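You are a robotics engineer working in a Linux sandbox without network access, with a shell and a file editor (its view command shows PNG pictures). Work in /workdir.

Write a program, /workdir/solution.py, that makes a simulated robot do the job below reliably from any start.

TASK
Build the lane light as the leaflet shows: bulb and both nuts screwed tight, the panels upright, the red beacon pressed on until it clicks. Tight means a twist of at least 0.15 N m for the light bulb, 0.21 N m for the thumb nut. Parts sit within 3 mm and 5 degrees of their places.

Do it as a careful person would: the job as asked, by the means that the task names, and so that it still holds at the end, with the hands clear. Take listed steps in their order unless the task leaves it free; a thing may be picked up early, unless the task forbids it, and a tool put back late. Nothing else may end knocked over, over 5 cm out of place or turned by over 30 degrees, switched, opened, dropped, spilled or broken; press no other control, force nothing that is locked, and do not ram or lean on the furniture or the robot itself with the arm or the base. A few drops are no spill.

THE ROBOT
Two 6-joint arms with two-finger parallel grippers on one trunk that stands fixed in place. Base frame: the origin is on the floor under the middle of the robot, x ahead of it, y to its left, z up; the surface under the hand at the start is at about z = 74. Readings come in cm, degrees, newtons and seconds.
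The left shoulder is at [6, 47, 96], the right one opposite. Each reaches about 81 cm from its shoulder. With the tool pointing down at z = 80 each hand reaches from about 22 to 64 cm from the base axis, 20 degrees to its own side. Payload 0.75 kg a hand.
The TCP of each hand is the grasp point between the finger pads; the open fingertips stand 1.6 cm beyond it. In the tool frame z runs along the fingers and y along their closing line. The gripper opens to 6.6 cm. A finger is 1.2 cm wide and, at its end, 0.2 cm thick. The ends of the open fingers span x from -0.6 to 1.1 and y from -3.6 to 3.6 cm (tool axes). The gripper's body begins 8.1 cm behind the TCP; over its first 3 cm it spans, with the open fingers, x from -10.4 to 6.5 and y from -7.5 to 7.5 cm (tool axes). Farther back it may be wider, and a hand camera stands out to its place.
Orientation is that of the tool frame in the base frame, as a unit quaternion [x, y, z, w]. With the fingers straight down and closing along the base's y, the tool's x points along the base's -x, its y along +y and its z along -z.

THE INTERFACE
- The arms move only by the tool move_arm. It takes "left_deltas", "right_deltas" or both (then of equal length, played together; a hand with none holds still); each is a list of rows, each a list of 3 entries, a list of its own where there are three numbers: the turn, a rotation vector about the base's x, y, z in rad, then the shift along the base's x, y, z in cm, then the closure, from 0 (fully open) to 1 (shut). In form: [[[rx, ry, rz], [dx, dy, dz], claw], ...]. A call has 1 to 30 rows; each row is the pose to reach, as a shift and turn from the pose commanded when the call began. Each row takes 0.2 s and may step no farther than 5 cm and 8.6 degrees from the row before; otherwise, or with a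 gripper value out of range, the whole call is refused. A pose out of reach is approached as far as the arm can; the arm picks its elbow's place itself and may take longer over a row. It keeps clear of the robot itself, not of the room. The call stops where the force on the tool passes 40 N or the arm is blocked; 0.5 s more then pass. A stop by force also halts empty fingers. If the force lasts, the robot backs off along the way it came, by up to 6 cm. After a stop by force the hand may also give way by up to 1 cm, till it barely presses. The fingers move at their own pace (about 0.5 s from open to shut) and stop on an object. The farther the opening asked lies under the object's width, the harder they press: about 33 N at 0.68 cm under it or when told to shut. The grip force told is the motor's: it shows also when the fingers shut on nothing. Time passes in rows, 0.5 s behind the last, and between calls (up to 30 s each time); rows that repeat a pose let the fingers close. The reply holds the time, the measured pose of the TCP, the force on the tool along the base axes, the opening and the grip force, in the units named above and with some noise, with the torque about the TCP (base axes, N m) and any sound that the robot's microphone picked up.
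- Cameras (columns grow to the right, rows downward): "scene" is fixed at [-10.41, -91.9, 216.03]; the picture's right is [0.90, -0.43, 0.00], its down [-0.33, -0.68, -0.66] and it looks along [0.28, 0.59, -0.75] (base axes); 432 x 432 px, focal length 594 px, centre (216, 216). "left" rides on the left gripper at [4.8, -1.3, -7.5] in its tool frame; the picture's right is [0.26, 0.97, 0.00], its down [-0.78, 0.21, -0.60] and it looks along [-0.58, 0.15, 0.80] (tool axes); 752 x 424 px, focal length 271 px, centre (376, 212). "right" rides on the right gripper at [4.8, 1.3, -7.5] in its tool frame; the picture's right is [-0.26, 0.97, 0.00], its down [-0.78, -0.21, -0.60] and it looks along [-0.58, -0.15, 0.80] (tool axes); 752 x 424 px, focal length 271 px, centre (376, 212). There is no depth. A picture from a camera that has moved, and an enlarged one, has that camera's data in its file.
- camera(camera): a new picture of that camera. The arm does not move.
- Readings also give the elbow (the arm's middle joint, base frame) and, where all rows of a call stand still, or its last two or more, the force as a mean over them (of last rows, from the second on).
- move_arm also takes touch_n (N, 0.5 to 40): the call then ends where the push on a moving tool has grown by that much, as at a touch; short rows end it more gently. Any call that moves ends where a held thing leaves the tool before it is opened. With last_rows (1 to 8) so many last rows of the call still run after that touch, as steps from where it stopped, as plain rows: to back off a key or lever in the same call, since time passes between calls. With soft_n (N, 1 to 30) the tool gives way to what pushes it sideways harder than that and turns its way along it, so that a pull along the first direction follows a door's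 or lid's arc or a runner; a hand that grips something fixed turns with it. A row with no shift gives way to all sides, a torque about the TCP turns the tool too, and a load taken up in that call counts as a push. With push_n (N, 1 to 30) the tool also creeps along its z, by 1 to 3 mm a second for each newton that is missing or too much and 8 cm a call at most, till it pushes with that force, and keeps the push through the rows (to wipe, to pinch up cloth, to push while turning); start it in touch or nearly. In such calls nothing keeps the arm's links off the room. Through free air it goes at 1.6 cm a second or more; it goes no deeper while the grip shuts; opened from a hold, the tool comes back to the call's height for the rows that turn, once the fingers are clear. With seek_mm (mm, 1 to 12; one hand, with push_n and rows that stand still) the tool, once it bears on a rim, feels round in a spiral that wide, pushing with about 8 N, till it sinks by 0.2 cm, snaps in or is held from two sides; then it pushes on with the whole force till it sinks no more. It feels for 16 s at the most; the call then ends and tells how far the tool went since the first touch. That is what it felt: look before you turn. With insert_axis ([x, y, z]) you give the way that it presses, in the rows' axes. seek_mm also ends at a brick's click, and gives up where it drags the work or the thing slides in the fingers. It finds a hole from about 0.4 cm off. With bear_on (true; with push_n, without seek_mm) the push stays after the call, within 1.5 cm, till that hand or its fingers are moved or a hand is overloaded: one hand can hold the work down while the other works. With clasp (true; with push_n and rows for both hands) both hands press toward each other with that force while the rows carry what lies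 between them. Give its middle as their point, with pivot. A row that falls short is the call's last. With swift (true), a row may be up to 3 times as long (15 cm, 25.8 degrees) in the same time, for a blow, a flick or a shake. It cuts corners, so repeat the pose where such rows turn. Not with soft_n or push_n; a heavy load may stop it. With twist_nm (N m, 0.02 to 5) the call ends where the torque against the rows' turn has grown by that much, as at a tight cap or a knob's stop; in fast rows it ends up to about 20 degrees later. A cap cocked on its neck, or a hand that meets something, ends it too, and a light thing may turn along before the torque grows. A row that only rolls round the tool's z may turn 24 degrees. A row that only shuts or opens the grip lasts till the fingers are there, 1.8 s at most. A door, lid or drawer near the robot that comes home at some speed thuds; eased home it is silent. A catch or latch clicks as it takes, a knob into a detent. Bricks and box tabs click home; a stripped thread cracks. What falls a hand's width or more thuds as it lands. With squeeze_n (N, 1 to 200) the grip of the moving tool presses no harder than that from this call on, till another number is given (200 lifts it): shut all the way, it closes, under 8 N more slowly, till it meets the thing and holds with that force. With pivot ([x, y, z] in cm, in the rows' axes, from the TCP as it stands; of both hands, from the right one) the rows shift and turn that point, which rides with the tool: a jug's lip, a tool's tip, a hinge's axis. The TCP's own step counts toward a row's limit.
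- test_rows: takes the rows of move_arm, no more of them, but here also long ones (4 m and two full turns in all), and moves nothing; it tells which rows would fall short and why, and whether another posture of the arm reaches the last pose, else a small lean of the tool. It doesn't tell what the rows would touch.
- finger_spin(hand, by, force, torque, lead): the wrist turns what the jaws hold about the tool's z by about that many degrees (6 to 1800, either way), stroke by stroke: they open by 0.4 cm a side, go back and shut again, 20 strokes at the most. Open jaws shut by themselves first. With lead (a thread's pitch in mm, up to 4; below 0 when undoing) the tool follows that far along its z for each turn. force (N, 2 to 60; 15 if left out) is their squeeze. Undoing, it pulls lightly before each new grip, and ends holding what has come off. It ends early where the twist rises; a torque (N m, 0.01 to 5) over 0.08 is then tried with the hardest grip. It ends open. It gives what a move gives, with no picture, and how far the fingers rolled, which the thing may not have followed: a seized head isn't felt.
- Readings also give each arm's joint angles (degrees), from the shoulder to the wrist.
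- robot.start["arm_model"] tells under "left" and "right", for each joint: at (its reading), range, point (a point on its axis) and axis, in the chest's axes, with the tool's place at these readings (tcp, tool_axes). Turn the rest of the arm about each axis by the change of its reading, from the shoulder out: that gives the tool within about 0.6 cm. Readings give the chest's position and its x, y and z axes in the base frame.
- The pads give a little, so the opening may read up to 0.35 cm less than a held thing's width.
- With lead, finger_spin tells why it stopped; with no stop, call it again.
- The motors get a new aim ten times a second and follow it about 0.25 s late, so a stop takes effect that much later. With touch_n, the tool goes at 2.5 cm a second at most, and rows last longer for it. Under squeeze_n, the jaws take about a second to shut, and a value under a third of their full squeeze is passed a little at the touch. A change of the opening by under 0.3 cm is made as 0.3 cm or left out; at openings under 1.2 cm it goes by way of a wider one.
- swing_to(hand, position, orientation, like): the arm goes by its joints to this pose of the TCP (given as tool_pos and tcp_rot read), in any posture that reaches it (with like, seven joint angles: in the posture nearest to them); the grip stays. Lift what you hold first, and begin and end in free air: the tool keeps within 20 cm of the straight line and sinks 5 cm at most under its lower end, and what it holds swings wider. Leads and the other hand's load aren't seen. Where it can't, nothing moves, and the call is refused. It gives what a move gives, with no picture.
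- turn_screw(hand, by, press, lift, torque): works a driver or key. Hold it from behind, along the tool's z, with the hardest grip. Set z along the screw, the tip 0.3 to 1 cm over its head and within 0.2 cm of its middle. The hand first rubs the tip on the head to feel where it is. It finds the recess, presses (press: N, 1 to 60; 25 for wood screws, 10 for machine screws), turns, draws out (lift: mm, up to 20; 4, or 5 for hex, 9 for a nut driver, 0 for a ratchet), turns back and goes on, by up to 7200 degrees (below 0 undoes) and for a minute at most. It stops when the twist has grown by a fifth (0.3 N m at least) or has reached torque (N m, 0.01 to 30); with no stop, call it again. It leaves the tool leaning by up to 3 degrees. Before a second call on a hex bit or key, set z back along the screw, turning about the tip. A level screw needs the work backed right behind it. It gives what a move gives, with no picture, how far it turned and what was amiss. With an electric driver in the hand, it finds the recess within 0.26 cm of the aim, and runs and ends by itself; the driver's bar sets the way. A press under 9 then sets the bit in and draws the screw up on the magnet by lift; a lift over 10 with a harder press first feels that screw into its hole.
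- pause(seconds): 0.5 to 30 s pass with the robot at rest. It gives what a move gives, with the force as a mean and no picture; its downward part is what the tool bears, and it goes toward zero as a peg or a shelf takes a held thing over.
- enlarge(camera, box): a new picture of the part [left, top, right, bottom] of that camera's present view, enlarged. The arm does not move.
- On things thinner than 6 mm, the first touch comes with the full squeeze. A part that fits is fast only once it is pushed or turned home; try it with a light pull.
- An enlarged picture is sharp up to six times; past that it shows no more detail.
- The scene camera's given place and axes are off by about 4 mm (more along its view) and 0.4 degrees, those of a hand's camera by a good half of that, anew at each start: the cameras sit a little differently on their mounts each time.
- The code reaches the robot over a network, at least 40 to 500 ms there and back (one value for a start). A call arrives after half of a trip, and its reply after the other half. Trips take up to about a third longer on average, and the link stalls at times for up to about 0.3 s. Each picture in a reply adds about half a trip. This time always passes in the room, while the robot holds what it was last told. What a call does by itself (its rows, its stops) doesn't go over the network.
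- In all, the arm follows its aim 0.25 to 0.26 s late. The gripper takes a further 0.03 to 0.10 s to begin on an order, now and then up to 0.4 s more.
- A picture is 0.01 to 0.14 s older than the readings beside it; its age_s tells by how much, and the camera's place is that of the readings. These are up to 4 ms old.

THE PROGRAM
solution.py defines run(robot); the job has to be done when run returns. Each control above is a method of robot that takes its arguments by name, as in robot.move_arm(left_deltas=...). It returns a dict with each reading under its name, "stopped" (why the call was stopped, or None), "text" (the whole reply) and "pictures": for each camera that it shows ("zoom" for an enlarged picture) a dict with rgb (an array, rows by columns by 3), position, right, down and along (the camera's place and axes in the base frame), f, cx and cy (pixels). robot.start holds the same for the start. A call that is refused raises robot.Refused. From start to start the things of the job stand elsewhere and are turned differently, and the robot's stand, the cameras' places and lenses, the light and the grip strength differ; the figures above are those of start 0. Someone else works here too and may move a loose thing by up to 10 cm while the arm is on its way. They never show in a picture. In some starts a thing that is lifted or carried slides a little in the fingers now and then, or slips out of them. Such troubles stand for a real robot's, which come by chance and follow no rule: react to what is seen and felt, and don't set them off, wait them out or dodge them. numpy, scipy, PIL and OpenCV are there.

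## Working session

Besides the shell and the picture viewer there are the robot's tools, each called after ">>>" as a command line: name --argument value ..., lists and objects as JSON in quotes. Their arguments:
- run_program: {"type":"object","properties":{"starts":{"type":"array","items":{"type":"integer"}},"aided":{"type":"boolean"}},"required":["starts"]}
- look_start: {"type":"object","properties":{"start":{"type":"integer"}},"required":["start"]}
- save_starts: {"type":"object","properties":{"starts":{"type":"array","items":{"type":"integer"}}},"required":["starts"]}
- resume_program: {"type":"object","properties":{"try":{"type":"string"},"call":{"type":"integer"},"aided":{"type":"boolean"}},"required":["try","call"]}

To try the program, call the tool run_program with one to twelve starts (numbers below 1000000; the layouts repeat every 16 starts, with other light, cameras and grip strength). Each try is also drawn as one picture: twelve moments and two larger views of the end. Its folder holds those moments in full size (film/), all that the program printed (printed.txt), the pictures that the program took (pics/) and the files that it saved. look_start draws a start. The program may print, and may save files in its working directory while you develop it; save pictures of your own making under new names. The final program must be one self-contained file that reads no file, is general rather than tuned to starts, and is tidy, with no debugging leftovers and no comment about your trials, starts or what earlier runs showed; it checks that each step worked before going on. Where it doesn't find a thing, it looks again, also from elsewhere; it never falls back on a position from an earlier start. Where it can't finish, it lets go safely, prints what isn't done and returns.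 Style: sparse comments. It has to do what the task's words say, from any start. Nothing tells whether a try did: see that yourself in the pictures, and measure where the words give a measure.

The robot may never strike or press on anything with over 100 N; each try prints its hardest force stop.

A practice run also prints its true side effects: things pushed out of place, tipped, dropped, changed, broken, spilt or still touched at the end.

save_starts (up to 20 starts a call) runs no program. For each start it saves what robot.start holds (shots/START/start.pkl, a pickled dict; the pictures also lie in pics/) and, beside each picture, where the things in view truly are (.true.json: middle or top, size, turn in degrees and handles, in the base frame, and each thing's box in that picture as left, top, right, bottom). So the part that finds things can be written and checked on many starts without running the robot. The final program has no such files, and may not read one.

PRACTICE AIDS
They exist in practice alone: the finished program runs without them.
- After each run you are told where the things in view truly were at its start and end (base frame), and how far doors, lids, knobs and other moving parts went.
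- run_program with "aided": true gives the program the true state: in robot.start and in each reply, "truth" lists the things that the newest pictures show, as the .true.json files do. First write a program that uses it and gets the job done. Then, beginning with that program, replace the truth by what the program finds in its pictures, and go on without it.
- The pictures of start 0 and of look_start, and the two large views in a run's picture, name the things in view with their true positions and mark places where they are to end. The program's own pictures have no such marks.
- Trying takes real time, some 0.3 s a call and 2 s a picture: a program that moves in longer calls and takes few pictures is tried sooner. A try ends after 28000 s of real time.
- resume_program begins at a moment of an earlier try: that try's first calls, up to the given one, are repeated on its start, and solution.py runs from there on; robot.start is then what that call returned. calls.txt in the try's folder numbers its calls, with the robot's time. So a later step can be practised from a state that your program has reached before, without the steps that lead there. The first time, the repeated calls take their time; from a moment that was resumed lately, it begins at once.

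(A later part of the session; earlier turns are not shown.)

```bash
cd /workdir; ls; wc -l src/*.py; cat /tmp/x8.py
```

```text
__pycache__
old
pics
runs
shots
solution.py
src
start0
tools
  112 src/a_geom.py
  145 src/b_shape.py
  110 src/c_parts.py
  215 src/d_vision.py
   76 src/e_kin.py
   97 src/f_belief.py
  158 src/g_arm.py
  168 src/h_sight.py
  243 src/i_plan.py
   88 src/j_scout.py
  202 src/k_hand.py
 1614 total
@traced
def run(robot):
    j=Job(robot);j.survey();L=j.lamp
    def views(arm,t):
        for e in (arm.eye,j.other(arm).eye,j.scene): j.look(e,[j.lamp,t],j.outline(t),4);SAY(t.kind.name,REL(j,t))
    def bring(t,seat):
        while True:
            c,b=j.plan(t,seat);SAY(SHOW(c));k=c[0];j.pick(t,k)
            if k.seat is seat: return k.arm,j.insert(k.arm,seat)
            j.lay_down(k.arm,k.seat)
    t=j.roof;seat=Seat(L,pose(UP*POST_TOP),1.65,0,[(*xy,0) for xy in STUDS],within(.08,.3,.7,.45))
    arm,goal=bring(t,seat);j.leave(arm,seat);views(arm,t)
    t=j.beacon;seat=Seat(L,pose(UP*ROOF_TOP),1.8,.8,[(0,0,0)],within(.1,.3,1,10))
    arm,goal=bring(t,seat)
    for d in np.arange(.4,-3,-.4):
        r=arm.straight(goal(d),touching=True);SAY(d,REL(j,t),arm.force,TXT(r),r['stopped'])
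        if arm.force[2]>30 or 'click' in r['text'] or r['stopped']: break
    j.leave(arm,seat);views(arm,t)
    t=j.nuts[0];seat=Seat(L,pose((*STUDS[0],ROOF_TOP)),1.05,.75,[(0,0,0)],within(.08,.3,1.5,10))
    arm,goal=bring(t,seat)
    SAY('deeper',j.sink(arm,goal,0,.3))
    j.leave(arm,seat);views(arm,t)
    t.put(j.lamp,pose((*STUDS[0],t.T[2,3])),spread(.02,.3))
    SAY(j.screw(t,STUDS[0],ROOF_TOP+.1,.1,25,.3))
```

```bash
cd /workdir; cat src/a_geom.py src/b_shape.py src/c_parts.py
```

```text
import copy
import functools
import itertools

import cv2
import numpy as np
from scipy.spatial import ConvexHull
from scipy.spatial.transform import Rotation

TABLE = 74.0
UP = np.array([0.0, 0.0, 1.0])
DOWN = np.diag([-1.0, 1.0, -1.0])
rad, deg, norm = np.radians, np.degrees, np.linalg.norm


# ---------------------------------------------------------------- geometry

def unit(v):
    v = np.asarray(v, float)
    return v / np.maximum(norm(v, axis=-1, keepdims=True), 1e-12)


def rot(v):
    return cv2.Rodrigues(np.asarray(v, float).reshape(3))[0]


def rotvec(R):
    return Rotation.from_matrix(R).as_rotvec()


def rot_x(degrees):
    return rot([rad(degrees), 0, 0])


def rot_y(degrees):
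    return rot([0, rad(degrees), 0])


def rot_z(degrees):
    return rot([0, 0, rad(degrees)])


def pose(p=(0, 0, 0), R=None):
    T = np.eye(4)
    T[:3, 3] = p
    if R is not None:
        T[:3, :3] = R
    return T


def flat(x, y, yaw=0.0, z=TABLE):
    return pose((x, y, z), rot_z(yaw))


def inv(T):
    return pose(-T[:3, :3].T @ T[:3, 3], T[:3, :3].T)


def apply(T, P):
    return np.asarray(P, float) @ T[:3, :3].T + T[:3, 3]


def shifted(T, d):
    return pose(T[:3, 3] + d, T[:3, :3])


def raised(T, h):
    return shifted(T, UP * h)


def turned(T, v, about):
    R = rot(v)
    return pose(about + R @ (T[:3, 3] - about), R @ T[:3, :3])


def nudged(T, x):
    return pose(T[:3, 3] + x[:3], rot(x[3:6]) @ T[:3, :3])


def between(A, B):
    """Shift and turn, in the outer axes, that take pose A to pose B."""
    return np.r_[B[:3, 3] - A[:3, 3], rotvec(B[:3, :3] @ A[:3, :3].T)]


def yaw_of(T):
    return deg(np.arctan2(T[1, 0] - T[0, 1], T[0, 0] + T[1, 1]))


def lean_of(T):
    return deg(np.arccos(np.clip(T[2, 2], -1, 1)))


def wrap(a, period=360.0):
    return (a + period / 2) % period - period / 2


def skew(v):
    return np.array([[0, -v[2], v[1]], [v[2], 0, -v[0]], [-v[1], v[0], 0]])


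def lever(d):
    """Carries a small shift and turn over to a point that lies d farther on."""
    return np.block([[np.eye(3), -skew(d)], [np.zeros((3, 3)), np.eye(3)]])


def twice(R):
    return np.kron(np.eye(2), R)


def spread(shift, turn):
    """Covariance of a pose from standard deviations in cm and degrees."""
    return np.diag(np.r_[np.ones(3) * shift, np.ones(3) * rad(turn)] ** 2)
from a_geom import *


# ---------------------------------------------------------------- shapes

NOTHING, BLUE, GREEN, RED, BRASS, WOOD, WHITE, METAL, DARK, FINGER, GLARE = range(11)


class Shape:
    """A part made of boxes, turned profiles, balls and convex hulls, in its own frame."""

    def __init__(self, boxes=(), turned=(), balls=(), hulls=(), vague=None, glossy=False):
        self.lo = np.array([b[0] for b in boxes], float).reshape(-1, 3)
        self.hi = np.array([b[1] for b in boxes], float).reshape(-1, 3)
        self.box_paint = np.array([b[2] for b in boxes], int)
        self.bands = np.array([(*xy, *a[:2], *b[:2], b[2]) for xy, profile in turned
                               for a, b in zip(profile, profile[1:])], float).reshape(-1, 7)
        self.balls = balls
        self.hulls = [(ConvexHull(corners), paint) for corners, paint in hulls]
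        self.vague, self.glossy = vague, glossy
        ends = list(zip(self.lo, self.hi))
        for (x, y), profile in turned:
            r, z = max(p[0] for p in profile), [p[1] for p in profile]
            ends.append(((x - r, y - r, min(z)), (x + r, y + r, max(z))))
        ends += [(np.array(c) - r, np.array(c) + r) for c, r, _ in balls]
        ends += [(hull.min_bound, hull.max_bound) for hull, _ in self.hulls]
        ends = np.array(ends, float)
        self.middles, self.halves = ends.mean(1), (ends[:, 1] - ends[:, 0]) / 2
        self.corners = np.array(list(itertools.product(*zip(ends.min((0, 1)), ends.max((0, 1))))))
        self.middle = self.corners.mean(0)
        self.radius = norm(self.corners[0] - self.middle)

    def cast(self, eye, rays):
        """Distance to, and paint of, the first surface that each ray meets."""
        depths, paints = [np.full((len(rays), 1), 1e4)], [[NOTHING]]
        rays = np.where(np.abs(rays) < 1e-9, 1e-9, rays)
        if len(self.lo):
            a, b = (self.lo - eye) / rays[:, None], (self.hi - eye) / rays[:, None]
            near, far = np.minimum(a, b).max(2), np.maximum(a, b).min(2)
            depths.append(np.where((near < far) & (near > 0), near, np.inf))
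            paints.append(self.box_paint)
        if len(self.bands):
            x, y, r0, z0, r1, z1, paint = self.bands.T
            ex, ey, (dx, dy, dz) = eye[0] - x, eye[1] - y, rays.T[:, :, None]
            level = np.abs(z1 - z0) < 1e-6
            t = (z0 - eye[2]) / dz
            ring = (np.hypot(ex + t * dx, ey + t * dy) - r0) / np.where(level, r1 - r0, 1)
            best = np.where(level & (ring >= 0) & (ring <= 1) & (t > 0), t, np.inf)
            height = np.where(level, 1, z1 - z0)
            slope = (r1 - r0) / height
            r_eye = r0 + slope * (eye[2] - z0)
            a = dx * dx + dy * dy - (slope * dz) ** 2 + 1e-12
            b = ex * dx + ey * dy - r_eye * slope * dz
            disc = b * b - a * (ex * ex + ey * ey - r_eye ** 2)
            for sign in (-1, 1):
                t = (-b + sign * np.sqrt(np.maximum(disc, 0))) / a
                part = (eye[2] + t * dz - z0) / height
                best = np.where(~level & (disc > 0) & (part >= 0) & (part <= 1) & (t > 0) & (t < best), t, best)
            depths.append(best)
            paints.append(paint)
        for centre, radius, paint in self.balls:
            b = rays @ (np.array(centre) - eye)
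            disc = b * b - norm(np.array(centre) - eye) ** 2 + radius ** 2
            depths.append(np.where((disc > 0) & (b > 0), b - np.sqrt(np.abs(disc)), np.inf)[:, None])
            paints.append([paint])
        for hull, paint in self.hulls:
            rate = rays @ hull.equations[:, :3].T + 1e-12
            t = -(hull.equations @ np.r_[eye, 1]) / rate
            near, far = np.where(rate < 0, t, -np.inf).max(1), np.where(rate > 0, t, np.inf).min(1)
            depths.append(np.where((near < far) & (near > 0), near, np.inf)[:, None])
            paints.append([paint])
        depths = np.hstack(depths)
        depth, paint = depths.min(1), np.concatenate(paints).astype(int)[depths.argmin(1)]
        if self.glossy:
            on_face = np.abs(np.abs(eye[1] + depth * rays[:, 1]) - self.hi[0, 1]) < 1e-6
            paint[on_face & (np.abs(rays[:, 1]) < 0.25)] = GLARE
        return depth, paint

    def outline(self, eye, step):
        """Points and tangents of all edges and contours, `step` radians apart as seen from eye."""
        points, tangents = [], []

        def line(a, b):
            n = int(np.clip(norm(unit(a - eye) - unit(b - eye)) / step, 2, 90))
            points.append(a + np.outer((np.arange(n) + 0.5) / n, b - a))
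            tangents.append(np.tile(unit(b - a), (n, 1)))

        def circle(centre, radius, e1, e2):
            n = int(np.clip(6.3 * radius / norm(centre - eye) / step, 14, 120))
            angle = (np.arange(n)[:, None] + 0.3) * 2 * np.pi / n
            points.append(centre + radius * (np.cos(angle) * e1 + np.sin(angle) * e2))
            tangents.append(np.cos(angle) * e2 - np.sin(angle) * e1)

        for ends in zip(self.lo, self.hi):
            for axis, i, j in itertools.product(range(3), (0, 1), (0, 1)):
                a = ends[0].copy()
                a[axis - 1], a[axis - 2] = ends[i][axis - 1], ends[j][axis - 2]
                b = a.copy()
                b[axis] = ends[1][axis]
                line(a, b)
        for hull, _ in self.hulls:
            facing = hull.equations @ np.r_[eye, 1] > 0
            for face, corner in zip(*np.nonzero(facing[:, None] & ~facing[hull.neighbors])):
                line(*hull.points[np.delete(hull.simplices[face], corner)])
        rims = {(x, y, r, z) for x, y, r0, z0, r1, z1, _ in self.bands for r, z in ((r0, z0), (r1, z1)) if r > 0}
        for x, y, r, z in sorted(rims):
            circle(np.array([x, y, z]), r, *np.eye(3)[:2])
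        for x, y, r0, z0, r1, z1, _ in self.bands:
            if abs(z1 - z0) > 0.25:
                r_eye = r0 + (r1 - r0) * (eye[2] - z0) / (z1 - z0)
                off = np.hypot(eye[0] - x, eye[1] - y)
                for side in (-1, 1) if abs(r_eye) < off else ():
                    angle = np.arctan2(eye[1] - y, eye[0] - x) + side * np.arccos(r_eye / off)
                    c, s = np.cos(angle), np.sin(angle)
                    line(np.array([x + r0 * c, y + r0 * s, z0]), np.array([x + r1 * c, y + r1 * s, z1]))
        for centre, radius, _ in self.balls:
            sight = np.array(centre) - eye
            k = radius ** 2 / (sight @ sight)
            e1 = unit(np.cross(sight, [0.31, 0.57, 0.76]))
            circle(centre - k * sight, radius * np.sqrt(1 - k), e1, np.cross(unit(sight), e1))
        points, tangents = np.vstack(points), np.vstack(tangents)
        keep = ~self.vague(points) if self.vague else slice(None)
        return points[keep], tangents[keep]


def solids(bodies):
    """Centres, axes and half sizes of the boxes round (shape, pose) pairs."""
    return (np.vstack([apply(T, shape.middles) for shape, T in bodies]),
            np.vstack([np.tile(T[:3, :3].T, (len(shape.middles), 1, 1)) for shape, T in bodies]),
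            np.vstack([shape.halves for shape, T in bodies]))


def clearance(a, b, enough=4.0):
    """Least gap between two sets of boxes, by their separating axes."""
    offset = b[0] - a[0][:, None]
    outside = np.maximum(np.abs(np.einsum("mkx,nmx->nmk", b[1], offset)) - b[2], 0)
    i, j = np.nonzero(norm(outside, axis=2) < norm(a[2], axis=1)[:, None] + enough)
    if not len(i):
        return enough
    axes = np.hstack([a[1][i], b[1][j], np.cross(a[1][i][:, :, None], b[1][j][:, None]).reshape(-1, 9, 3)])
    gaps = np.abs(np.einsum("pkx,px->pk", axes, offset[i, j]))
    for boxes, k in ((a, i), (b, j)):
        gaps -= (np.abs(axes @ boxes[1][k].transpose(0, 2, 1)) * boxes[2][k][:, None]).sum(2)
    length = norm(axes, axis=2)
    return min(enough, np.where(length > 1e-3, gaps / (length + 1e-9), -1e3).max(1).min())
from b_shape import *


# ---------------------------------------------------------------- the kit and the robot

PLATE, POST_TOP, STUD_TOP, SOCKET_TOP = 3.0, 11.0, 12.65, 2.45
ROOF_TOP, KNOB_TOP = POST_TOP + 0.6, POST_TOP + 2.4
PANEL_HEIGHT = 10.9
STUDS = [(-5.5, 8.5), (5.5, -8.5)]
SLOTS = [pose((0, y, 0.5), rot_x(2.7)) for y in (-6.75, -2.25, 2.25, 6.75)]
GLOBE = 5.55
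JAWS = 6.6
TIP = np.array([0.35, 0.0, 1.63])


def slab(half_x, half_y, bottom, top, paint, x=0.0, y=0.0):
    return (x - half_x, y - half_y, bottom), (x + half_x, y + half_y, top), paint


def chamfered(P):
    on_top = (P[:, 2] > POST_TOP - 0.3) & (P[:, 2] < POST_TOP + 0.01)
    return on_top & (np.abs(P[:, 0]) < 6) & (np.abs(P[:, 1]) < 9) | (P[:, 2] < -0.55)


class Kind:
    """A sort of part: its shape, its look, how it rests on the table and where it is gripped."""

    def __init__(self, name, shape, paint, period, patch=(0, 0, 0, 0), rest=pose(), width=0.0, grip=0.0, depth=0.0):
        self.name, self.shape, self.paint, self.period, self.rest = name, shape, paint, period, rest
        self.anchor, self.size = np.array(patch[:3], float), patch[3]
        self.width, self.grip, self.depth = width, grip, depth

    def resting(self, x, y, yaw):
        return flat(x, y, yaw) @ self.rest

    def settled(self, T):
        """The resting pose that is nearest to T."""
        return self.resting(*T[:2, 3], yaw_of(T) if self.rest[2, 2] > 0.9 else deg(np.arctan2(T[1, 2], T[0, 2])))


def panel(name, half, paint):
    shape = Shape([slab(half, 0.2, 0, PANEL_HEIGHT, paint)], glossy=True)
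    return Kind(name, shape, paint, 180, width=0.4, grip=PANEL_HEIGHT - 1.3, depth=1.0)


LAMP = Kind("base", Shape(
    [slab(6.2, 9.2, -0.8, 0, BLUE), slab(3.8, 12.5, -PLATE, 0.4 - PLATE, METAL)] +
    [slab(1.0, 1.0, 0, POST_TOP, BLUE, x, y) for x in (-5.2, 5.2) for y in (-8.2, 8.2)],
    [((0, 0), [(1.97, 0), (1.97, SOCKET_TOP, WHITE), (1.345, SOCKET_TOP, WHITE), (1.345, 0.4, DARK), (0, 0.4, DARK)])] +
    [(xy, [(0.3, POST_TOP), (0.3, STUD_TOP - 0.1, METAL), (0.2, STUD_TOP, METAL), (0, STUD_TOP, METAL)]) for xy in STUDS],
    vague=chamfered), BLUE, 180, (0, 0, 1, 8), pose(UP * PLATE))
ROOF = Kind("roof", Shape(
    [slab(6.7, 9.7, 0, 0.6, BLUE)],
    [((0, 0), [(1.785, 0.6), (1.785, 2.2, WHITE), (1.585, 2.4, WHITE), (0, 2.4, WHITE)])] +
    [(xy, [(0.395, 0.605), (0, 0.605, DARK)]) for xy in STUDS]), BLUE, 180, (0, 0, 0.5, 7.5), width=3.55, grip=1.65, depth=0.65)
BULB = Kind("bulb", Shape(
    turned=[((0, 0), [(0, -GLOBE), (0.85, -GLOBE, METAL), (1.29, -5.09, METAL), (1.29, -3.3, METAL), (1.31, -3.29, WHITE),
                      (1.425, -2.35, WHITE), (1.875, -1.25, WHITE)])],
    balls=[((0, 0, 0), 2.25, WHITE)]), WHITE, 0, (0, 0, 0, 2.25), pose(UP * 2.25, rot_y(79)), width=4.5, depth=0.8)
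NUT = Kind("thumb nut", Shape(
    turned=[((0, 0), [(0.32, 0.4), (1.38, 0.4, BRASS), (1.38, 1.5, BRASS), (0.32, 1.5, BRASS), (0.32, 0.4, DARK)])]),
    BRASS, 0, (0, 0, 1, 1.3), width=2.75, grip=1.05, depth=0.55)
BEACON = Kind("beacon", Shape(
    turned=[((0, 0), [(2.4, 0), (2.4, 2.75, RED), (2.3, 3.25, RED), (2.1, 3.75, RED), (1.68, 4.38, RED), (0.95, 4.78, RED),
                      (0, 4.9, RED)])]), RED, 0, (0, 0, 2.3, 2.4), width=4.8, grip=1.9, depth=0.9)
HOLDER = Kind("bulb holder", Shape(
    [slab(3, 3, 0, 0.3, WOOD)],
    [((0, 0), [(2.4, 0.3), (2.4, 1.98, WOOD), (1.4, 1.98, WOOD), (1.4, 0.31, DARK), (0, 0.31, DARK)])]), WOOD, 90, (0, 0, 0.8, 3))
SIDE, NUMBER = panel("side panel", 4.65, GREEN), panel("number panel", 7.65, WHITE)
PANELS = [SIDE, SIDE, NUMBER, NUMBER]
RACK = Kind("panel rack", Shape([slab(6, 8.75, 0, 2, METAL)]), GREEN, 360)
FULL_RACK = Kind("panel rack", Shape(
    [slab(6, 8.75, 0, 2, METAL)], hulls=[(apply(T, kind.shape.corners), kind.paint) for kind, T in zip(PANELS, SLOTS)]),
    GREEN, 360, (0, -4.8, 6.7, 4.5))

HAND = Shape([((-2.7, -7.6, -10.1), (2.5, 7.6, -7.0), FINGER), ((-4.2, -2.2, -13.5), (1.8, 2.2, -10), FINGER),
              ((-11.2, -3, -13.6), (-4.2, 3, -9.6), FINGER), ((2.5, -2.4, -9.3), (6.4, 2.4, -6.7), FINGER)])
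WRIST = Shape([((-3.8, -2.9, -22), (1.9, 2.9, -13.3), FINGER)])
UPPER_ARM, FOREARM = Shape([slab(4, 3.8, -3, 33, FINGER)]), Shape([slab(3.4, 2.9, -3, 31.8, FINGER)])


def finger_boxes(gap):
    steps = [(1.63, 0.9, -0.35, 1.0, 0.45), (0.9, -0.3, -0.8, 1.25, 1.0), (-0.3, -2, -1.4, 1.6, 1.8), (-2, -8.1, -2.2, 2.8, 2.6)]
    return Shape([((x0, min(ys), z0), (x1, max(ys), z1), FINGER) for z1, z0, x0, x1, thick in steps
                  for ys in ((gap / 2, gap / 2 + thick), (-gap / 2, -gap / 2 - thick))])


def finger_hulls(gap, paint=FINGER, grow=0.0):
    inner, outer = 0.53 - grow / 2, 2.56 + grow
    tip = [(x, y, TIP[2] + grow) for x in (0.87 + grow, -0.13 - grow) for y in (-grow / 2, 0.16 + grow)]
    tip += [(x, y, -3.7) for x in (1.91 + grow, -2.05 - grow) for y in (inner, outer)]
    knuckle = [(x + grow * np.sign(x), y, z) for y in (inner, outer)
               for x, z in ((1.85, -3.6), (2.5, -4.8), (2.8, -5.4), (2.4, -8), (-2.2, -8), (-1.6, -3.6))]
    return Shape(hulls=[((np.array(c) + [0, gap / 2, 0]) * [1, side, 1], paint) for c in (tip, knuckle) for side in (-1, 1)],
                 vague=lambda P: P[:, 2] < -2.2)


def within(across, height, lean, yaw):
    return np.r_[across, across, height, rad([lean, lean, yaw])]


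class Seat:
    """A place for a part on a target (or on the table). The part enters `mouth` above its home, and rests `rest` above it."""

    def __init__(self, target, home, mouth=0.0, rest=0.0, tip=((0, 0, 0),), tolerance=within(0.3, 0.3, 2, 3)):
        self.target, self.home, self.mouth, self.rest = target, home, mouth, rest
        self.tip, self.tolerance = np.array(tip, float), tolerance

    def at(self, height=0.0):
        return raised(self.target.pose @ self.home if self.target else self.home, height)
```

```bash
cd /workdir; cat src/d_vision.py src/e_kin.py src/f_belief.py
```

```text
from c_parts import *


# ---------------------------------------------------------------- pictures

GAMMA = 2.2
BLEED = 0.28
HUES = {BLUE: 0, GREEN: 1, RED: 2, BRASS: 3, WOOD: 3, DARK: 4}


def hues(rgb):
    """How blue, green, red, yellow and dark each white-balanced colour is."""
    r, g, b = np.moveaxis(rgb, -1, 0)
    return np.stack([(b - np.maximum(r, 0.8 * g)) / (b + r + 14), (g - np.maximum(r, 0.9 * b)) / (g + r + 14),
                     (r - np.maximum(g, b)) / (r + g + 14), (0.5 * (r + g) - b) / (0.5 * (r + g) + b + 14),
                     -0.6 * np.log(r + g + b + 30)], -1)


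def painted(rgb, paint):
    blue, green, red, yellow, dark = np.moveaxis(hues(rgb), -1, 0)
    return {BLUE: blue > 0.2, GREEN: green > 0.1, RED: (red > 0.25) & (rgb[..., 1] < 1.5 * rgb[..., 2] + 10),
            BRASS: (yellow > 0.24) & (red < 0.2), WOOD: (yellow > 0.12) & (yellow < 0.4) & (red > 0.05) & (red < 0.25),
            WHITE: (np.ptp(rgb, axis=-1) < 0.25 * rgb.mean(-1)) & (rgb.mean(-1) > 60)}[paint]


def balance(rgb):
    """Channel gains that make the table a neutral grey."""
    pixels = rgb[::3, ::3].reshape(-1, 3).astype(float) + 1
    light = pixels.mean(1)
    plain = (np.ptp(pixels, axis=1) < 0.3 * light) & (light > 0.55 * np.percentile(light, 90))
    grey = np.median(pixels[plain] if plain.sum() > 50 else pixels, axis=0)
    return grey.mean() / grey


class Picture:
    def __init__(self, data, gains):
        rgb = data["rgb"] * gains
        rgb *= 140 / (np.percentile(rgb[::3, ::3].max(2), 80) + 1)
        self.linear = cv2.GaussianBlur((rgb / 128).astype(np.float32) ** GAMMA, (0, 0), 0.7)
        self.f, self.centre = float(data["f"]), np.array([data["cx"], data["cy"]], float)
        self.size = np.array(self.linear.shape[1::-1])
        axes = np.array([data["right"], data["down"], data["along"]], float).T
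        self.told = pose(data["position"], Rotation.from_matrix(axes).as_matrix())

    def shrunk(self, k):
        small, k = copy.copy(self), int(max(1, k))
        small.f, small.centre, small.size = self.f / k, self.centre / k, self.size // k
        small.linear = cv2.resize(self.linear[:small.size[1] * k, :small.size[0] * k], small.size.tolist(),
                                  interpolation=cv2.INTER_AREA)
        return small

    def pixel(self, P):
        return self.centre + self.f * P[..., :2] / np.maximum(P[..., 2:], 0.1)

    def ray(self, uv):
        xy = (np.asarray(uv, float) - self.centre) / self.f
        return unit(np.concatenate([xy, np.ones_like(xy[..., :1])], -1))

    def within(self, uv, margin=0):
        return ((uv > margin) & (uv < self.size - margin)).all(-1)

    def colour(self, uv):
        grid = (uv - 0.5).astype(np.float32).reshape(len(uv), -1, 2)
        linear = cv2.remap(self.linear, grid, None, cv2.INTER_LINEAR, borderMode=cv2.BORDER_REPLICATE)
        return 128 * linear.reshape(uv.shape[:-1] + (3,)) ** (1 / GAMMA)

    @property
    def rgb(self):
        return 128 * self.linear ** (1 / GAMMA)


def cast(bodies, rays):
    """First hit of camera rays among (shape, pose in the camera) pairs: distance, paint, index."""
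    depth, paint, owner = np.full(len(rays), 1e4), np.full(len(rays), NOTHING), np.full(len(rays), -1)
    for n, (shape, T) in enumerate(bodies):
        middle = apply(T, shape.middle)
        near = np.nonzero(middle @ middle - np.maximum(rays @ middle, 0) ** 2 < shape.radius ** 2)[0]
        if len(near):
            d, p = shape.cast(inv(T)[:3, 3], rays[near] @ T[:3, :3])
            first = d < depth[near]
            depth[near[first]], paint[near[first]], owner[near[first]] = d[first], p[first], n
    return depth, paint, owner


class Edges:
    """The edges of one part that a picture should show, with the paints on their two sides."""

    def __init__(self, picture, shape, T, others=(), spacing=5.0, clear=3.0):
        self.picture = picture
        points, tangents = shape.outline(inv(T)[:3, 3], spacing / picture.f)
        P = apply(T, points)
        uv = picture.pixel(P)
        along = picture.pixel(apply(T, points + 0.01 * tangents)) - uv
        keep = picture.within(uv, 4) & (P[:, 2] > 2) & (norm(along, axis=1) > 0.0012 * picture.f / norm(P, axis=1))
        points, P, uv, normal = points[keep], P[keep], uv[keep], unit(along[keep])[:, ::-1] * [1, -1]
        bodies = [(shape, T), *others]
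        sides = np.array([-clear, -0.3, 0.3, clear])
        probes = picture.ray(uv + sides[:, None, None] * normal).reshape(-1, 3)
        depth, paint, owner = (a.reshape(4, -1) for a in cast(bodies, probes))
        far = norm(P, axis=1)
        own = ((owner[1:3] == 0) & (depth[1:3] < far + 1.5)).any(0)
        keep = own & (paint[1] != paint[2]) & (paint[0] != paint[3]) & (paint != FINGER).all(0)
        keep &= (cast(bodies, unit(P))[0] > far - 0.25) & ((owner[1:3] == 0) & (paint[1:3] != GLARE)).any(0)
        self.points, self.normal, self.paints = points[keep], normal[keep], paint[1:3, keep].T
        self.wanted = np.zeros((len(self.points), 5))
        for paint, channel in HUES.items():
            self.wanted[:, channel] += 1.0 * (self.paints[:, 1] == paint) - (self.paints[:, 0] == paint)
        self.tinted = np.abs(self.wanted).sum(1) > 0

    def strength(self, uv, offsets):
        """How well the picture shows each edge (0 to 1) when it is moved by these pixel offsets."""
        at = uv[:, None] + offsets
        a, b = (self.picture.colour(at + s * self.normal[:, None]) for s in (-2.5, 2.5))
        tint = np.einsum("nok,nk->no", hues(b) - hues(a), self.wanted) / 0.35
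        light = np.abs(np.log((b.sum(-1) + 30) / (a.sum(-1) + 30))) / 0.2
        return np.where(self.tinted[:, None], np.clip(tint, 0, 1), 0.6 * np.clip(light, 0, 1)) * self.picture.within(at)

    def search(self, T, reach):
        """The three likeliest places of each edge along its normal, and their weights."""
        self.uv = self.picture.pixel(apply(T, self.points))
        steps = np.arange(-int(reach) - 4, int(reach) + 5.0)
        profile = self.picture.colour(self.uv[:, None] + steps[:, None] * self.normal[:, None])
        linear = (profile / 128) ** GAMMA
        slope = norm(linear[:, 2:] - linear[:, :-2], axis=2)
        left, mid, right = slope[:, 1:-3], slope[:, 2:-2], slope[:, 3:-1]
        tint = hues(profile)
        tint = np.einsum("nok,nk->no", tint[:, 6:] + tint[:, 5:-1] - tint[:, :-6] - tint[:, 1:-5], self.wanted) / 2
        light = norm(profile[:, 4:-2] - profile[:, 2:-4], axis=2) / (norm(profile[:, 3:-3], axis=2) + 25)
        score = np.where(self.tinted[:, None], np.clip((tint - 0.1) / 0.25, 0, 1) * np.clip(light / 0.06, 0, 1),
                         0.7 * np.clip((light - 0.022) / 0.06, 0, 1))
        score = score * (mid >= left) * (mid > right) * (1 + 0.05 * light)
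        offset = steps[3:-3] + np.clip(0.5 * (left - right) / np.minimum(left + right - 2 * mid, -1e-6), -0.5, 0.5)
        offset -= BLEED * self.wanted[:, :4].sum(1, keepdims=True)
        best = np.argsort(-score, axis=1)[:, :3]
        self.found, self.score = np.take_along_axis(offset, best, 1), np.take_along_axis(score, best, 1)

    def misfit(self, T, scale):
        """Residuals in pixels, robust weights, and the Jacobian for a nudge of T."""
        P = apply(T, self.points)
        error = ((self.picture.pixel(P) - self.uv) * self.normal).sum(1)[:, None] - self.found
        weight = self.score / (1 + (error / scale) ** 2) ** 2
        pick = np.arange(len(P)), weight.argmax(1)
        grad = np.c_[self.normal, -(self.normal * P[:, :2]).sum(1) / P[:, 2]] * self.picture.f / P[:, 2:]
        return error[pick], weight[pick], np.c_[grad, np.cross(P - T[:3, 3], grad)]


class Fit:
    def __init__(self, T, info=np.zeros((6, 6)), count=0, shown=0, surprise=0.0):
        self.T, self.info, self.count, self.shown, self.surprise = T, info, count, shown, surprise
        self.share, self.merit = count / max(shown, 1), count - 0.5 * shown - 0.3 * surprise
        self.good = self.share > 0.6 and count >= 14 and surprise < 40


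def fit(picture, shape, T, mean, prior, others, reaches):
    """Pose of a part in the camera, starting from T; `prior` is the information matrix about `mean`."""
    for reach in reaches:
        edges = Edges(picture, shape, T, others, spacing=7.0 if reach > 5 else 5.0)
        if len(edges.points) < 5:
            return Fit(T)
        edges.search(T, reach)
        for shrink in (0.7, 0.55, 0.45, 0.4, 0.4):
            error, weight, J = edges.misfit(T, reach * shrink)
            weight = weight / (0.6 * reach) ** 2
            info = (J.T * weight) @ J
            T = nudged(T, -np.linalg.solve(info + prior, (J.T * weight) @ error + prior @ between(mean, T)))
    good, offset = (np.abs(error) < 1.3) & (weight > 0.01), between(mean, T)
    return Fit(T, info, int(good.sum()), len(good), offset @ prior @ offset)


def slide(picture, shape, T, others, reach, tries=3):
    """Scores and pixel offsets, of up to `reach`, at which the part's edges match best."""
    edges = Edges(picture, shape, T, others, spacing=8.0)
    if len(edges.points) < 6:
        return []
    grid = np.arange(-(reach // 2), reach // 2 + 1) * 2.0
    offsets = np.stack(np.meshgrid(grid, grid), -1).reshape(-1, 2)
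    score, found = edges.strength(picture.pixel(apply(T, edges.points)), offsets).mean(0), []
    for _ in range(tries):
        if score.max() > 0:
            found.append((score.max(), offsets[score.argmax()]))
            score[norm(offsets - found[-1][1], axis=1) < 5] = -1
    return found


def locate(picture, shape, T, S, others):
    """The best fit of a part that is expected at T with covariance S, from several beginnings."""
    middle, prior = apply(T, shape.middle), np.linalg.inv(S)
    far = norm(middle)
    across = np.eye(3) - np.outer(middle, middle) / far ** 2
    doubt = max(np.trace(across @ (L @ S @ L.T)[:3, :3]) for L in map(lever, shape.corners @ T[:3, :3].T)) ** 0.5
    reach, starts = 2.5 * doubt * picture.f / far, [T]
    if reach > 7:
        small = picture.shrunk(min(reach / 14, picture.f * shape.radius / far / 30))
        uv = small.pixel(middle)
        for _, offset in slide(small, shape, T, others, min(reach * small.f / picture.f, 50)):
            starts.append(turned(T, np.cross(small.ray(uv), small.ray(uv + offset)), np.zeros(3)))
        starts = [fit(small, shape, start, T, prior, others, (9, 5)).T for start in starts]
    best = max((fit(picture, shape, start, T, prior, others, (6, 4, 2.5)) for start in starts), key=lambda f: f.merit)
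    rng = np.random.default_rng(0)
    for _ in range(10):
        if not 0.3 < best.share < 0.93:
            break
        jolt = np.linalg.cholesky(np.linalg.inv(prior / 2 + best.info / (5 * best.count))) @ rng.normal(size=6)
        best = max(best, fit(picture, shape, nudged(best.T, jolt), T, prior, others, (10, 6, 4, 2.5)), key=lambda f: f.merit)
    return best


def coated(picture, kind, T, others):
    """The share of a part's visible surface that has its paint."""
    shape = kind.shape
    rays = unit(apply(T, shape.middle) + shape.radius * np.random.default_rng(0).uniform(-1, 1, (1500, 3)))
    _, paint, owner = cast([(shape, T), *others], rays)
    uv = picture.pixel(rays[(owner == 0) & (paint == kind.paint)])
    uv = uv[picture.within(uv)]
    return painted(picture.colour(uv), kind.paint).mean() if len(uv) else 0.0
from d_vision import *


# ---------------------------------------------------------------- kinematics

JOINTS = [0, 1, 3, 4, 5, 6]
LONGEST = 59.9


class Chain:
    """Forward and inverse kinematics of one arm, with angles in degrees."""

    def __init__(self, model, chest):
        at = np.array(model["at"])[JOINTS]
        self.limits = np.array(model["range"])[JOINTS]
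        self.axes = unit(np.array(model["axis"])[JOINTS])
        self.points = np.array(model["point"])[JOINTS] + chest
        self.tool = pose(np.array(model["tcp"]) + chest, Rotation.from_matrix(np.array(model["tool_axes"]).T).as_matrix())
        self.tool, self.axes, self.points = self.frames(-at)
        self.axes = np.round(self.axes)
        self.tool[:3, :3] = np.round(self.tool[:3, :3])
        self.shoulder = self.points[1]
        self.points[:, 1] = self.tool[1, 3] = self.shoulder[1]
        self.points[0, 0] = self.shoulder[0]
        self.points[[3, 5], 0] = self.tool[0, 3] = self.points[4, 0]
        self.upper, self.fore = (self.points[b] - self.points[a] for a, b in ((1, 2), (2, 4)))
        self.hand = norm(self.tool[:3, 3] - self.points[4])

    def frames(self, q):
        """The tool's pose, and each joint's axis and a point on it."""
        R, p, axes, points = np.eye(3), np.zeros(3), [], []
        for axis, point, angle in zip(self.axes, self.points, rad(q)):
            axes.append(R @ axis)
            points.append(R @ point + p)
            R = R @ rot(axis * angle)
            p = points[-1] - R @ point
        return pose(p, R) @ self.tool, np.array(axes), np.array(points)

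    def forward(self, q):
        return self.frames(q)[0]

    def jacobian(self, q, point):
        _, axes, points = self.frames(q)
        return rad(np.hstack([np.cross(axes, point - points), axes]).T)

    def weight(self, q):
        """Gravity's torque on each joint, in N m."""
        T, axes, points = self.frames(q)
        masses = [(points[[1, 2]].mean(0), 0.8, 2), (points[[2, 4]].mean(0), 0.75, 4),
                  (0.55 * points[4] + 0.45 * T[:3, 3] - 0.8 * T[:3, 0], 0.85, 6)]
        return sum(-0.0981 * kg * np.cross(axes, p - points)[:, 2] * (np.arange(6) < n) for p, kg, n in masses)

    def solve(self, T):
        """Elbow-up joint angles for one tool pose or a stack of them, and the degrees left to the nearest limit."""
        wrist = T[..., :3, 3] - self.hand * T[..., :3, 2] - self.shoulder
        d, a, b = norm(wrist, axis=-1), norm(self.upper), norm(self.fore)
        heading = np.arctan2(wrist[..., 1], wrist[..., 0])
        rise = np.arcsin(wrist[..., 2] / d) + np.arccos(np.clip((a * a + d * d - b * b) / (2 * a * d), -1, 1))
        bend = np.pi - np.arccos(np.clip((a * a + b * b - d * d) / (2 * a * b), -1, 1))
        shoulder = np.arctan2(self.upper[2], self.upper[0]) - rise
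        pitch = np.arctan2(self.fore[2], self.fore[0]) - (rise - bend)
        R = Rotation.from_euler("ZY", np.stack([heading, pitch], -1).reshape(-1, 2)).inv().as_matrix()
        R = R.reshape(T[..., :3, :3].shape) @ T[..., :3, :3]
        s = self.axes[0, 2]
        q = deg(np.stack([s * heading, shoulder, pitch - shoulder, s * np.arctan2(R[..., 1, 2], R[..., 0, 2]),
                          np.arccos(np.clip(R[..., 2, 2], -1, 1)), s * np.arctan2(R[..., 2, 1], -R[..., 2, 0])], -1))
        room = np.minimum(q - self.limits[:, 0], self.limits[:, 1] - q).min(-1) - 4
        return q, np.minimum.reduce([room, q[..., 4] - 15, 8 * (LONGEST - d), 3 * (d - 22)])

    def links(self, q):
        T, axes, points = self.frames(q)
        bodies = [(HAND, T), (WRIST, turned(T, -rad(q[5]) * axes[5], points[5]))]
        for shape, a, b in ((UPPER_ARM, 1, 2), (FOREARM, 2, 4)):
            z = unit(points[b] - points[a])
            bodies.append((shape, pose(points[a], np.array([np.cross(axes[1], z), axes[1], z]).T)))
        return bodies
from e_kin import *


# ---------------------------------------------------------------- belief

class Belief:
    """An extended Kalman filter over the errors of all poses, cameras and joint readings."""

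    def __init__(self):
        self.P, self.members = np.zeros((0, 0)), []

    def enrol(self, member, covariance):
        n = len(self.P)
        self.P = np.pad(self.P, (0, len(covariance)))
        self.P[n:, n:] = covariance
        self.members.append(member)
        return slice(n, len(self.P))

    def update(self, J, S, offset, info):
        PJ = self.P @ J.T
        step = PJ @ np.linalg.solve(S, offset)
        self.P -= PJ @ np.linalg.solve(np.eye(6) + info @ S, info) @ PJ.T
        self.P = (self.P + self.P.T) / 2
        for member in self.members:
            member.absorb(step[member.slot])


class Body:
    """An uncertain pose, in the base frame or in that of a parent."""

    def __init__(self, belief, parent=None, T=pose(), covariance=np.zeros((6, 6))):
        self.belief, self.parent, self.T = belief, parent, T
        self.slot = belief.enrol(self, covariance)

    def absorb(self, step):
        self.T = nudged(self.T, step)

    def put(self, parent, T, covariance):
        self.parent, self.T, P = parent, T, self.belief.P
        P[self.slot] = 0
        P[:, self.slot] = 0
        P[self.slot, self.slot] = covariance

    def loosen(self, covariance):
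        self.belief.P[self.slot, self.slot] += covariance

    @property
    def pose(self):
        return self.parent.pose @ self.T if self.parent else self.T

    def jacobian(self):
        above = self.parent.pose if self.parent else pose()
        J = np.zeros((6, len(self.belief.P)))
        J[:, self.slot] = twice(above[:3, :3])
        return J + lever(above[:3, :3] @ self.T[:3, 3]) @ self.parent.jacobian() if self.parent else J


def relative(a, b):
    """Pose of b in the frame of a, and its Jacobian for the filter."""
    A, B = a.pose, b.pose
    return inv(A) @ B, twice(A[:3, :3].T) @ (b.jacobian() - lever(B[:3, 3] - A[:3, 3]) @ a.jacobian())


def on_table(shift, yaw):
    return spread([shift, shift, 0.02], [0.15, 0.15, yaw])


class Thing(Body):
    def __init__(self, belief, kind):
        super().__init__(belief)
        self.kind, self.known, self.fitted, self.haunts = kind, False, False, []

    def lay(self, T, shift=0.5, yaw=5.0):
        self.put(None, T, on_table(shift, yaw))
        self.known = True

    @property
    def carried(self):
        return getattr(self.parent, "held", None) is self

    def give(self, amount):
        """The covariance of the ways in which it can have moved, where it is."""
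        if self.parent is None:
            return on_table(0.3 * amount, 2.5 * amount)
        if not self.carried:
            return spread(0.1 * amount, amount)
        covariance, arm = spread(np.array([0.15, 0.02, 0.15]) * amount, np.array([0.4, 2, 0.4]) * amount), self.T[:3, 3] - TIP + UP * self.kind.depth
        covariance[3:, 3:] += np.outer(self.T[:3, 2], self.T[:3, 2]) * rad(1.5 * amount * (self.kind not in PANELS)) ** 2
        return lever(arm) @ covariance @ lever(arm).T


class Eye(Body):
    def __init__(self, belief, name, data, arm=None):
        self.name, self.arm, self.gains = name, arm, balance(data["rgb"])
        self.plain = Picture(data, self.gains)
        self.mount = inv(arm.pose) @ self.plain.told if arm else self.plain.told
        super().__init__(belief, arm, self.mount, spread(0.22, 0.22) if arm else spread(0.6, 0.4))
```

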